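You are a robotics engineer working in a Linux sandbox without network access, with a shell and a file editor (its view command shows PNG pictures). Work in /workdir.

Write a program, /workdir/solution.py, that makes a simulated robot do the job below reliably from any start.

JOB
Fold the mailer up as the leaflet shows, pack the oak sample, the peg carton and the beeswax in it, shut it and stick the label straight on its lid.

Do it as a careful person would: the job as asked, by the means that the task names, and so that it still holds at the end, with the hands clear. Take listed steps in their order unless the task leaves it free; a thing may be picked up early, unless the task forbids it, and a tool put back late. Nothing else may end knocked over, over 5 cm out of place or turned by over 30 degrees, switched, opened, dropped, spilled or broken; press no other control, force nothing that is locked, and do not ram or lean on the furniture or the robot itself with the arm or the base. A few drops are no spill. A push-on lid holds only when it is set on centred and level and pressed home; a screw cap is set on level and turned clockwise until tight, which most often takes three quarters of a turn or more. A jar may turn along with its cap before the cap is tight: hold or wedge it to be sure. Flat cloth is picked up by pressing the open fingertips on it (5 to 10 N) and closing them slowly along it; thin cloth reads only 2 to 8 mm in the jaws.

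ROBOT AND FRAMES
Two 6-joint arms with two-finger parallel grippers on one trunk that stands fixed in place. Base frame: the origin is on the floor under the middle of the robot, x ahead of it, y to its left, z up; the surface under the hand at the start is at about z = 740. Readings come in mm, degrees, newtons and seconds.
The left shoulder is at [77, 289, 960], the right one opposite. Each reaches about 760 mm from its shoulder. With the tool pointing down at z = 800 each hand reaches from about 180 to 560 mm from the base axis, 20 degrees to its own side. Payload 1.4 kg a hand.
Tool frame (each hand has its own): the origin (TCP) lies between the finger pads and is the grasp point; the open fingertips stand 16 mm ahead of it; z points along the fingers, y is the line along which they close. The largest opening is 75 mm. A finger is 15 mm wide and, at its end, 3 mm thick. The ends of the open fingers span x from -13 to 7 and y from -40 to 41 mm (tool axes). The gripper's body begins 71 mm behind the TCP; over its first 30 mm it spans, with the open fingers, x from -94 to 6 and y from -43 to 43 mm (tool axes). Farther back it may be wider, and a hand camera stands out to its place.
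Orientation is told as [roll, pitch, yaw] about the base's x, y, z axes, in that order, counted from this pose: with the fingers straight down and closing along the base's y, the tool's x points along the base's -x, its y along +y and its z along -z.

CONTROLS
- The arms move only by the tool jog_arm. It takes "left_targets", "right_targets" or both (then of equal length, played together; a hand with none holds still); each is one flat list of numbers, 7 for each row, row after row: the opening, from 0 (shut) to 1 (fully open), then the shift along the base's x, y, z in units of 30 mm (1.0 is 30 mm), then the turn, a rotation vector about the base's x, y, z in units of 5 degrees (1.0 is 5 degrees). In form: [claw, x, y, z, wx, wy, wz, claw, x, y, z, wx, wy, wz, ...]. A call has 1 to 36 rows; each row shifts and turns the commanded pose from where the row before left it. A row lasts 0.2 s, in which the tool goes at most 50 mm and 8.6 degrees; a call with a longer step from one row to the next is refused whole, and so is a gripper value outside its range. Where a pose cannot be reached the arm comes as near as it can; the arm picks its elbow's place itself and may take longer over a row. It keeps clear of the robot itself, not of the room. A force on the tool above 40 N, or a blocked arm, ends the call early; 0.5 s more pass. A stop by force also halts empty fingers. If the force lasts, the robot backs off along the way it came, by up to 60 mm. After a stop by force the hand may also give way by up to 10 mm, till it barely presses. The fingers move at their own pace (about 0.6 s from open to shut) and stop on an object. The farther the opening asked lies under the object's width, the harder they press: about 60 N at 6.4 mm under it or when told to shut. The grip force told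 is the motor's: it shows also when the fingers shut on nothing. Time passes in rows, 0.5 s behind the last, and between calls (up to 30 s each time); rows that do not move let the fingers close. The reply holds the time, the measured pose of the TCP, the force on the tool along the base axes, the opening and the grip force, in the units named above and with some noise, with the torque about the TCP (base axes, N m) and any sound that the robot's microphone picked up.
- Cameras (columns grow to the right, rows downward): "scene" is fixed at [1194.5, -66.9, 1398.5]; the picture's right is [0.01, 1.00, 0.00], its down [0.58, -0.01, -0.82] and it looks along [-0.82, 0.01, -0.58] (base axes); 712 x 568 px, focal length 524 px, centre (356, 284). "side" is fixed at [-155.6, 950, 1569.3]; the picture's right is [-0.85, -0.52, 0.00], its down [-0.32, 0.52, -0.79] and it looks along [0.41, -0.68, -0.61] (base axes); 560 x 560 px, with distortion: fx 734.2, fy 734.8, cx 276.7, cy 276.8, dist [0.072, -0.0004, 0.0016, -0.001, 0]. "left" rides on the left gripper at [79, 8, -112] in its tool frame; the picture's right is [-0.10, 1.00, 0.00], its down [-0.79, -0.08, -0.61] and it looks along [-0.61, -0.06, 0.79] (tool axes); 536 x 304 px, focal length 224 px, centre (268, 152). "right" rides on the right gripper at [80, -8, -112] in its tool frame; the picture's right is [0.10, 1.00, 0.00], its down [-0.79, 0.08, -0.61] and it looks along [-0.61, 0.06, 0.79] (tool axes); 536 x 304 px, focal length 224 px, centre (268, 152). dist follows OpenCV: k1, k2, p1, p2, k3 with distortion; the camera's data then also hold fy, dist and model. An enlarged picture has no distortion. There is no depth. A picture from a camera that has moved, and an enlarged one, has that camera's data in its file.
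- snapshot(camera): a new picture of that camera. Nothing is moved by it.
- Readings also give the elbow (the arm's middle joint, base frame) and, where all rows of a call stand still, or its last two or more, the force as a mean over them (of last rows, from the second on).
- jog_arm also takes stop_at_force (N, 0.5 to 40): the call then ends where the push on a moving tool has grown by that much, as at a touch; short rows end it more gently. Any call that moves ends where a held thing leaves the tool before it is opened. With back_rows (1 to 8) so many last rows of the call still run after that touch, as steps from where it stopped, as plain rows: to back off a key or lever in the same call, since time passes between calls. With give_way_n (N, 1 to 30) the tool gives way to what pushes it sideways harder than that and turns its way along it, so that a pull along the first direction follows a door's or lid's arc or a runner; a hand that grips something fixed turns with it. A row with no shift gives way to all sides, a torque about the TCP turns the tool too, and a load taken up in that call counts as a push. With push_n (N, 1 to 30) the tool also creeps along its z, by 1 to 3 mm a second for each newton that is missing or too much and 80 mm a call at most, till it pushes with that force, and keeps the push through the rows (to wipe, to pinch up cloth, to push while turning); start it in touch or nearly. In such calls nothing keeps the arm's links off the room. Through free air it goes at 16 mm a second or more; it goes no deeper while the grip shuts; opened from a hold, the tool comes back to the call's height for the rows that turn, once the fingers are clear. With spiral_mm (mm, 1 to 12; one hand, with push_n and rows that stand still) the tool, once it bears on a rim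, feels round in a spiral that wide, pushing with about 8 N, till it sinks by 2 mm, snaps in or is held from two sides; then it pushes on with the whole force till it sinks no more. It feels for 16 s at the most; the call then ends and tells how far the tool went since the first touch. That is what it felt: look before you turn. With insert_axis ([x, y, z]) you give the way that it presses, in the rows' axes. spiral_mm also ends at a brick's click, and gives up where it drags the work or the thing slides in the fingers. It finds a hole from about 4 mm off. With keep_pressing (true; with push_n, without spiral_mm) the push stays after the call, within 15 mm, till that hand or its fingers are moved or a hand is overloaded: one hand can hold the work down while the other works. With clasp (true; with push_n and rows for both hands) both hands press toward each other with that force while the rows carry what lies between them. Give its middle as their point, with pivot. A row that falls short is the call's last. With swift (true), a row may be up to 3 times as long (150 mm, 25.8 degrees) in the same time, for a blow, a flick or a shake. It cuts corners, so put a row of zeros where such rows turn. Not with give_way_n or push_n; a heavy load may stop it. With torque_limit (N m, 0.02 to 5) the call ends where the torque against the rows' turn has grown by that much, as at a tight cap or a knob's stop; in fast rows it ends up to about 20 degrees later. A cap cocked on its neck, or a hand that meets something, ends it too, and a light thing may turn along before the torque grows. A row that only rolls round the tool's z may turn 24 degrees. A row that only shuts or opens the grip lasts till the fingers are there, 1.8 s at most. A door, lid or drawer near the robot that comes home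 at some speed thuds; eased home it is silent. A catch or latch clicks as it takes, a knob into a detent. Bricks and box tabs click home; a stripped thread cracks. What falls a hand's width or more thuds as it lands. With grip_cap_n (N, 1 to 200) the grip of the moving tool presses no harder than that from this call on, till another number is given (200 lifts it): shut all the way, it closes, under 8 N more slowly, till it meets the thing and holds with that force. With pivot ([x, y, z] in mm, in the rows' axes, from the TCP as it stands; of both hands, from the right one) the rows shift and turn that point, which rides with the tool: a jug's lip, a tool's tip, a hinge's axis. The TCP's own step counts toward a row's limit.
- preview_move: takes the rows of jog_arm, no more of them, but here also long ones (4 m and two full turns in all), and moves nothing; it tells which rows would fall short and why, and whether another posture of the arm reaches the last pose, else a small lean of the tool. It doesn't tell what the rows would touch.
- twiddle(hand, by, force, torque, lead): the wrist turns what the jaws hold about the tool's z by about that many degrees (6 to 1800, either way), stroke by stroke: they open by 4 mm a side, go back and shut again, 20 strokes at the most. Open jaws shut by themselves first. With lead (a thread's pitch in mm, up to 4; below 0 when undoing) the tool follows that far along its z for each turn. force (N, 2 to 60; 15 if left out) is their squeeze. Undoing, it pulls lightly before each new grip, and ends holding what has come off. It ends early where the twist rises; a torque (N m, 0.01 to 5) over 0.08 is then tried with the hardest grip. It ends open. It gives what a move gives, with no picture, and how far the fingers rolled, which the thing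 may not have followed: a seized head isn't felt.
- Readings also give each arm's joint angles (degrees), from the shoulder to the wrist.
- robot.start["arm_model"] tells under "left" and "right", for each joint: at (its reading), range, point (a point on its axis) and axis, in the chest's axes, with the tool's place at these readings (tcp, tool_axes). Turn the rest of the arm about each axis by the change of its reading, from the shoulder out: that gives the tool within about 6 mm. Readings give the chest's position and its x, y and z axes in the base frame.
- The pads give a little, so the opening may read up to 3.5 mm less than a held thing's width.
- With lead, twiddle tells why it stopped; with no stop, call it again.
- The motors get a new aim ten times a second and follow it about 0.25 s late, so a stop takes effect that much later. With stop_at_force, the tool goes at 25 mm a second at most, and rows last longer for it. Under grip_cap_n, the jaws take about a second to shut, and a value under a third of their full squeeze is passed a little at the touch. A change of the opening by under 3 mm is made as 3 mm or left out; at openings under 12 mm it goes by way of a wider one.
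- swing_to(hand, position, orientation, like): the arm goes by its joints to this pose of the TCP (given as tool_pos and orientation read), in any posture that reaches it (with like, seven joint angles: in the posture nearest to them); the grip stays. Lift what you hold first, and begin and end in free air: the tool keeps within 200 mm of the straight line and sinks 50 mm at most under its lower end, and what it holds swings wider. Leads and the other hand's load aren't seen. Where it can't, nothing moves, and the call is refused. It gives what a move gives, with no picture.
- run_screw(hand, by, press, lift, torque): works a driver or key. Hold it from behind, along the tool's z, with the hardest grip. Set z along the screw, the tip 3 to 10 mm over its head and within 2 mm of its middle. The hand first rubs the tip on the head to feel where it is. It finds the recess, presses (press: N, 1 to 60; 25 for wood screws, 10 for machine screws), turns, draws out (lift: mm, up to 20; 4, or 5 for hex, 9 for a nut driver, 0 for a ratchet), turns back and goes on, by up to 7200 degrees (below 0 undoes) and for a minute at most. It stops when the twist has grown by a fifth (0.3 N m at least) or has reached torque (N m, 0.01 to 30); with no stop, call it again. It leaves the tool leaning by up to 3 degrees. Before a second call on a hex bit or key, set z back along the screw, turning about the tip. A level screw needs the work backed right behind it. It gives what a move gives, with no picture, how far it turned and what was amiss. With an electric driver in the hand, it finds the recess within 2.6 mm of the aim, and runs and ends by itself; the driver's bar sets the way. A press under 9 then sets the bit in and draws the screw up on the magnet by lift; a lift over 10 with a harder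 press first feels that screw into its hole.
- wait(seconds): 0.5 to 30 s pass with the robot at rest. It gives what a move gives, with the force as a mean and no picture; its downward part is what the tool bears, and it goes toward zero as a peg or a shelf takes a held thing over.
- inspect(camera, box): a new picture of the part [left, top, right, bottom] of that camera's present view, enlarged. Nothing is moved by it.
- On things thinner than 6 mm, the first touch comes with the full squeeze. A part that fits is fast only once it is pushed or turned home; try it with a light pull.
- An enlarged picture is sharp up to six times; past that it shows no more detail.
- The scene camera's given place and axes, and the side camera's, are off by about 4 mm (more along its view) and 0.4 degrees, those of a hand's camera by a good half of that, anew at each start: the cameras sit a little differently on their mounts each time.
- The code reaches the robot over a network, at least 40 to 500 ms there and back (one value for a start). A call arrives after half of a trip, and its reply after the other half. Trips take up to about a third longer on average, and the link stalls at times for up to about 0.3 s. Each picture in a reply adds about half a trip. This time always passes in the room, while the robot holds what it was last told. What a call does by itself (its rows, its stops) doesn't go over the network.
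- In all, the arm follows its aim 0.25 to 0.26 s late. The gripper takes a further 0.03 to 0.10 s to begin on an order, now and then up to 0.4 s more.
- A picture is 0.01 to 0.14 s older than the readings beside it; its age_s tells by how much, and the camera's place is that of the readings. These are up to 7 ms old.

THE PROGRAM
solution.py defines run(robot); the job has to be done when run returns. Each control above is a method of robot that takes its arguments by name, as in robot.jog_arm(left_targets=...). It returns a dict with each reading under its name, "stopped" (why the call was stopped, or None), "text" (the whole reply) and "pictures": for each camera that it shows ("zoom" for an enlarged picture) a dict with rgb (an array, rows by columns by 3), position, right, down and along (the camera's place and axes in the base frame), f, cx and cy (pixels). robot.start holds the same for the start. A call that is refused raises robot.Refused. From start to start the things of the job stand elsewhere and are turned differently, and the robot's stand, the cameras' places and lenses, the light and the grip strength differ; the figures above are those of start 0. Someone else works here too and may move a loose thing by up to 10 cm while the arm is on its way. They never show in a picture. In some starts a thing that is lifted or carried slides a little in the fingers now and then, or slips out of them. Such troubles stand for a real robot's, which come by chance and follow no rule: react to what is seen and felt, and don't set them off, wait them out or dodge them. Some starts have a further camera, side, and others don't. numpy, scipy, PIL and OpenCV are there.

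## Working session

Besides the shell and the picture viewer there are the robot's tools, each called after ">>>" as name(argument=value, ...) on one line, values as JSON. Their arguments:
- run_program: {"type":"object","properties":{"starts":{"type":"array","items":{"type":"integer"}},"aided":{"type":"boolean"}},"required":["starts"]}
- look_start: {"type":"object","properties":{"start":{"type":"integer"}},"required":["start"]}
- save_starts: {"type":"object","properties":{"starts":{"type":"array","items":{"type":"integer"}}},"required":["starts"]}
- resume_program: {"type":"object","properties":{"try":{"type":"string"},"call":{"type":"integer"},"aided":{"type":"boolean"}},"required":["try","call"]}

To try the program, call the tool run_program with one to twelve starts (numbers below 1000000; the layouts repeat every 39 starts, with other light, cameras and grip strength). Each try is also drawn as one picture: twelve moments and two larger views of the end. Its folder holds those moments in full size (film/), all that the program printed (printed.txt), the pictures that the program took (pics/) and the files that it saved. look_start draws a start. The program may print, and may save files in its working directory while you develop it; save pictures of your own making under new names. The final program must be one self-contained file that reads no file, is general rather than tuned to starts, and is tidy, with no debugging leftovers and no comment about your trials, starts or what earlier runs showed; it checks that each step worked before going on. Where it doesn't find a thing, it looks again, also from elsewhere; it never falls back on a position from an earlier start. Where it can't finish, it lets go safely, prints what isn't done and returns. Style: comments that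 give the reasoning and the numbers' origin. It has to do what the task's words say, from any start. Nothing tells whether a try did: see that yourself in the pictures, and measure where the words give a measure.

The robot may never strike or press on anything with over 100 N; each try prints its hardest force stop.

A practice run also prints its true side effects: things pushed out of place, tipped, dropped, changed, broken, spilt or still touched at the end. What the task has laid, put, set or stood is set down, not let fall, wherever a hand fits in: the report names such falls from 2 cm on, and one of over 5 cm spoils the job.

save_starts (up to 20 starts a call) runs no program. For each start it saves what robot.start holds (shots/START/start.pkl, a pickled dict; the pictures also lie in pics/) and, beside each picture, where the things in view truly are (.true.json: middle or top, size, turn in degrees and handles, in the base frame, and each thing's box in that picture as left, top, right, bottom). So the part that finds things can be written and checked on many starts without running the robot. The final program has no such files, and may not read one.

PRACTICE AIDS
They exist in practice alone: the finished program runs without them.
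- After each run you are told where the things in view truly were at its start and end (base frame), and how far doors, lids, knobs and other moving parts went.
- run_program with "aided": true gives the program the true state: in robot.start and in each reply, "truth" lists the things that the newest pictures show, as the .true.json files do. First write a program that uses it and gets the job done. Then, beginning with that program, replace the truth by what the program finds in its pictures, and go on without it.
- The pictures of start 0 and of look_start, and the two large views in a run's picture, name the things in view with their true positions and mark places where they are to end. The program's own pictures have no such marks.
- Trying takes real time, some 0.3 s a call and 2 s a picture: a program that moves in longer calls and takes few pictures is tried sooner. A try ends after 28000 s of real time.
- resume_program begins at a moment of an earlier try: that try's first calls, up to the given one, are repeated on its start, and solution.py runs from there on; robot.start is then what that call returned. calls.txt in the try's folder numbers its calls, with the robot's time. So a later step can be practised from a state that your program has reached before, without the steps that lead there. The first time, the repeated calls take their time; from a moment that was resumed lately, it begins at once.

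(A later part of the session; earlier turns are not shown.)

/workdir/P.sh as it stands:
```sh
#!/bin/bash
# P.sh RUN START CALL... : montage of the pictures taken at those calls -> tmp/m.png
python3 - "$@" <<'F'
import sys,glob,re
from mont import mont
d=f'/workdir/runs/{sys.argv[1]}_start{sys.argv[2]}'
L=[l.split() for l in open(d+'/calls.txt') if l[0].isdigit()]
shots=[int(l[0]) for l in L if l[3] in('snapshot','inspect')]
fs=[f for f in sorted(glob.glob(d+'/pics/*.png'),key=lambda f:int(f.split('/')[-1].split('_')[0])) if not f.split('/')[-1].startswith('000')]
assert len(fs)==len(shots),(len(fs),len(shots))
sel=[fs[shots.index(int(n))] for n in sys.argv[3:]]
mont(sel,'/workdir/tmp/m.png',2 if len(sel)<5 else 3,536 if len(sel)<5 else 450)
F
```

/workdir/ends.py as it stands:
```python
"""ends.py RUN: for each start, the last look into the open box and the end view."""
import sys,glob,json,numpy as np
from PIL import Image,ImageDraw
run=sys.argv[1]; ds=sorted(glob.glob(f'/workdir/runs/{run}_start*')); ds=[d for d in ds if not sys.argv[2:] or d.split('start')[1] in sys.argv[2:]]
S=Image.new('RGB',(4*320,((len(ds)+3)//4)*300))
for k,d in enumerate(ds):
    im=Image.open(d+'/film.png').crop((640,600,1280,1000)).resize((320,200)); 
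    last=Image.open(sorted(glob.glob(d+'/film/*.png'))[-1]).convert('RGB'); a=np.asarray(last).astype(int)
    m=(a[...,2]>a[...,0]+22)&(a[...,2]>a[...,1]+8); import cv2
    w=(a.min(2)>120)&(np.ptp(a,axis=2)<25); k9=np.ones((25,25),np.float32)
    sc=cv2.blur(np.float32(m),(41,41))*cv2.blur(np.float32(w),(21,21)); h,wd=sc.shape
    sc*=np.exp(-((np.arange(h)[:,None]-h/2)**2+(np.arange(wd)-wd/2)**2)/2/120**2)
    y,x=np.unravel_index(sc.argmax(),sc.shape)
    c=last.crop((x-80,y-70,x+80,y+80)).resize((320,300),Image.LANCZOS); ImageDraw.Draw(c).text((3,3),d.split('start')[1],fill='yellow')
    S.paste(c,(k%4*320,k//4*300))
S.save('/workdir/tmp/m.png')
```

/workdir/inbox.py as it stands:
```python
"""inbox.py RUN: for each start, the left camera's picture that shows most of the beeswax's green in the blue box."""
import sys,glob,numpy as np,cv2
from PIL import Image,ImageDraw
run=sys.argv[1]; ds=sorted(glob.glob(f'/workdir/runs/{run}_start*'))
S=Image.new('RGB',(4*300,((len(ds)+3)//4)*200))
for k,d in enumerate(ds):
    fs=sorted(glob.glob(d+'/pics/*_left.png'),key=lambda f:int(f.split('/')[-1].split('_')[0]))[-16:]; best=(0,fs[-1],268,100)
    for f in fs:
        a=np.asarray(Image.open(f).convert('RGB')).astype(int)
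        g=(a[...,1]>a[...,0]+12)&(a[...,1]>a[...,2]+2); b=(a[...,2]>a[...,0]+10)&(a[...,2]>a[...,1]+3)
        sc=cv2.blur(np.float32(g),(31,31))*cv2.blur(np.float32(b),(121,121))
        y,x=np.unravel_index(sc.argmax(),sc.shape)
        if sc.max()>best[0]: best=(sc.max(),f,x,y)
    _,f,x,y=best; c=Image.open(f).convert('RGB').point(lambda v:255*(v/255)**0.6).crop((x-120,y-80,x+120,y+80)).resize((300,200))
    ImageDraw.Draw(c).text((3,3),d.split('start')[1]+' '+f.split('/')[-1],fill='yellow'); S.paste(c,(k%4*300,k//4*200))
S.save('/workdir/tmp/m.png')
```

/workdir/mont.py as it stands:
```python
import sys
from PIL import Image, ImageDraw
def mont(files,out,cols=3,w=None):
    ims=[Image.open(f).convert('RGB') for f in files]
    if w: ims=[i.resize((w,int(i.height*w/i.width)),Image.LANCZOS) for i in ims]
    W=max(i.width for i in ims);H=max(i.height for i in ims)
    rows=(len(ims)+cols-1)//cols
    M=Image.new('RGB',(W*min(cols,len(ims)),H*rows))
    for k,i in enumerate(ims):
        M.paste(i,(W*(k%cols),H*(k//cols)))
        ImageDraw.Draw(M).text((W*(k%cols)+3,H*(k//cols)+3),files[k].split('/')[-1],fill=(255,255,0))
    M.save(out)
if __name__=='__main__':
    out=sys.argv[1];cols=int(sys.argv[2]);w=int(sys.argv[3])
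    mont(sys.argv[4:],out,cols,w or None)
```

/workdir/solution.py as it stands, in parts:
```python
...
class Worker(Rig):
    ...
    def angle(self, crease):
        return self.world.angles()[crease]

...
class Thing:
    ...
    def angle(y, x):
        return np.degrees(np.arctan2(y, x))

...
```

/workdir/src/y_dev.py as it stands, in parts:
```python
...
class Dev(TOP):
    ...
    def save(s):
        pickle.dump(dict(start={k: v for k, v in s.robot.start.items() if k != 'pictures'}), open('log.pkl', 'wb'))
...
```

```bash
cd /workdir; cmp solution.py bak/solution_086.py && cmp solution.py runs/086_start432/solution.py && echo same; python3 ends.py 086; cp tmp/m.png tmp/ends.png; python3 inbox.py 086; cp tmp/m.png tmp/inbox.png; python3 - <<'E'
import numpy as np
# label (x,y,turn), right outer wall, left outer wall: true end places as the run told them
D={203:((378,-28,-92),(384,-100),(390,87)),204:((397,-19,-94),(393,-94),(407,93)),205:((399,-26,88),(393,-98),(397,89)),
206:((395,-25,-98),(386,-95),(410,90)),207:((393,-19,-91),(389,-93),(393,94)),208:((393,-27,89),(390,-99),(396,88)),
209:((394,-18,-91),(392,-91),(396,96)),210:((385,-21,-91),(385,-98),(389,89)),211:((392,-32,-91),(392,-101),(396,86)),
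261:((389,-18,-91),(384,-89),(388,98)),432:((394,-24,-91),(397,-95),(400,92))}
for n,(l,r,f) in D.items():
    r,f=complex(*r),complex(*f); u=(r-f)/abs(r-f); p=(complex(*l[:2])-(r+f)/2)/u
    print(n,'label off straight %.1f deg'%((l[2]-np.degrees(np.angle(u))+90)%180-90),'at u=%.0f v=%.0f'%(p.real,p.imag))
E
grep snapshot runs/086_start351/calls.txt | awk '{printf "%s ",$1}'
```

```text
same
203 label off straight -0.2 deg at u=22 v=-8
204 label off straight 0.3 deg at u=19 v=-2
205 label off straight -0.8 deg at u=21 v=4
206 label off straight -0.6 deg at u=23 v=-0
207 label off straight 0.2 deg at u=19 v=2
208 label off straight 0.8 deg at u=21 v=1
209 label off straight 0.2 deg at u=20 v=0
210 label off straight 0.2 deg at u=17 v=-2
211 label off straight 0.2 deg at u=25 v=-1
261 label off straight 0.2 deg at u=22 v=3
432 label off straight -0.1 deg at u=23 v=-4
2 3 4 5 7 8 10 11 13 14 16 17 19 20 22 23 25 26 30 33 47 48 54 55 60 61 68 69 75 86 97 108 115 127 130 140 151 154 164 173 176 188 191 201 212 219 220 225 236 239 251 254 263 266 276 279 287 299 302 313 325 332 333 338 348 359 362 374 377 387 390 399 402 414 417 429 432 441 448 449 454 466 469 478 488 491 501 504 513 516 526 538 541 553 563 564 
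```

View /workdir/tmp/ends.png

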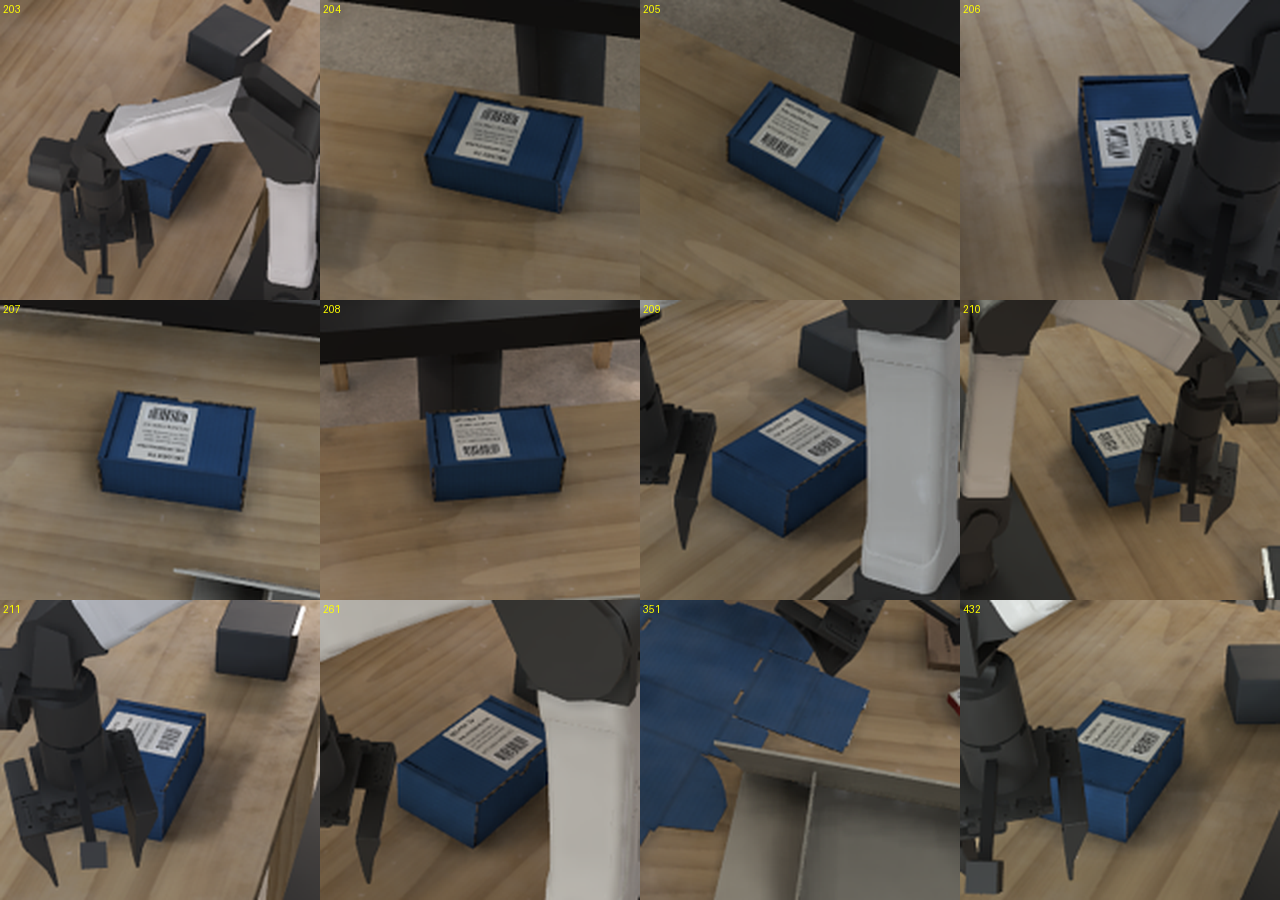

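View /workdir/tmp/inbox.png

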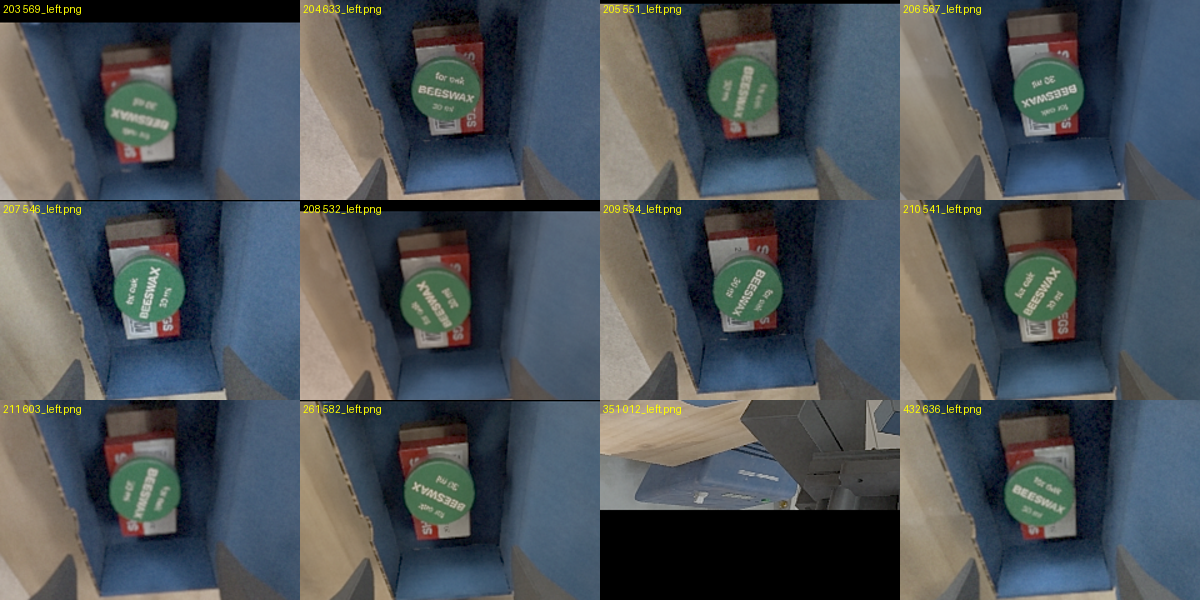

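```bash
cd /workdir; ./P.sh 086 351 151 164 325 553; cp tmp/m.png tmp/p351.png; python3 - <<'E'
import glob
from PIL import Image
f=sorted(glob.glob('/workdir/runs/086_start203/pics/*.png'),key=lambda f:int(f.split('/')[-1].split('_')[0]))[-1]
print(f); im=Image.open(f); im.resize((im.width*2,im.height*2),Image.LANCZOS).save('/workdir/tmp/p203.png')
E
sed -n 1,14p solution.py; grep -niE "start [0-9]|trial|layout|earlier run|debug|TODO" solution.py
```

```text
/workdir/runs/086_start203/pics/721_right.png
"""Folds the mailer, packs the oak sample, the peg carton and the beeswax in it, shuts it and labels its lid.

The leaflet's order is kept: the front and back walls go up with their ears turned in; the right side, then the left,
is rolled over the ears till its tabs click; the goods go in; the lid's wings and tuck flap are folded; the lid is
shut; the label goes on. A crease springs back to about 0.55 of the angle that it was bent to, so the creases are
bent beforehand, and those that have to stand by themselves are bent flat.

The hands truly lie degrees off their readings. So a jointed model of the blank is fitted to each picture, and one
filter learns from that where the card is and how the arms and cameras err.

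Units are mm, degrees, newtons and seconds. The mailer's frame has its origin on the table under the middle of the
box's floor, v toward the lid, u to the right of that and z up. A crease's angle is 0 in the flat blank.
"""
import itertools
```

View /workdir/tmp/p203.png

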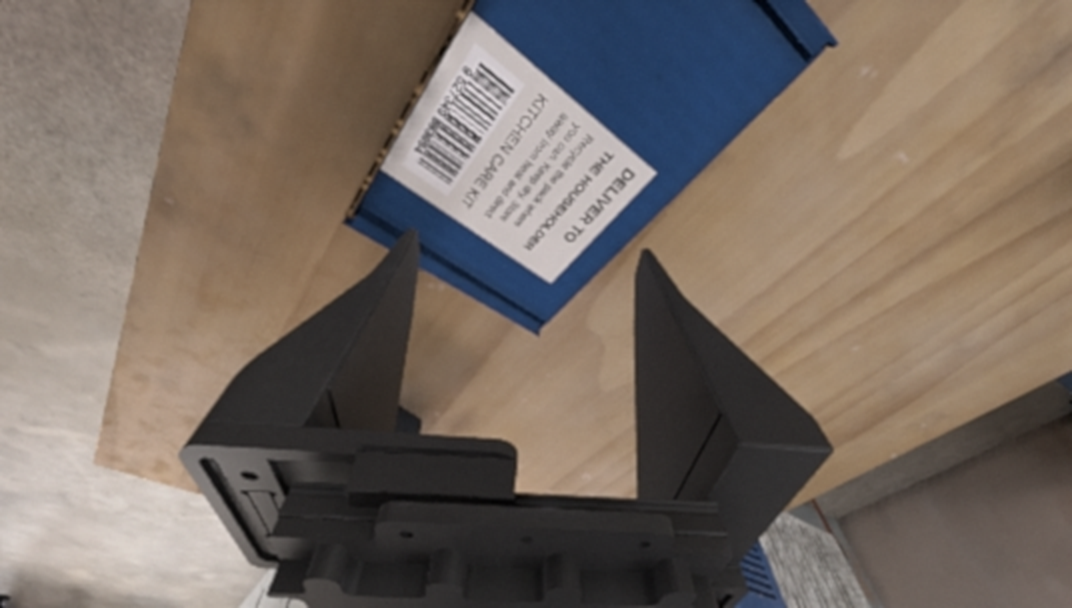

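View /workdir/tmp/p351.png

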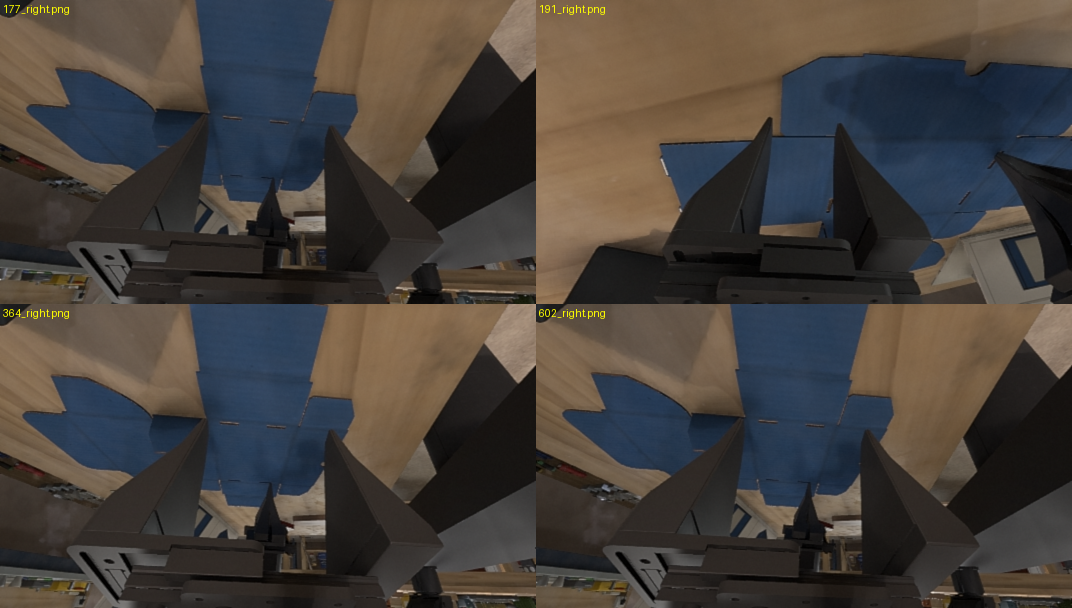

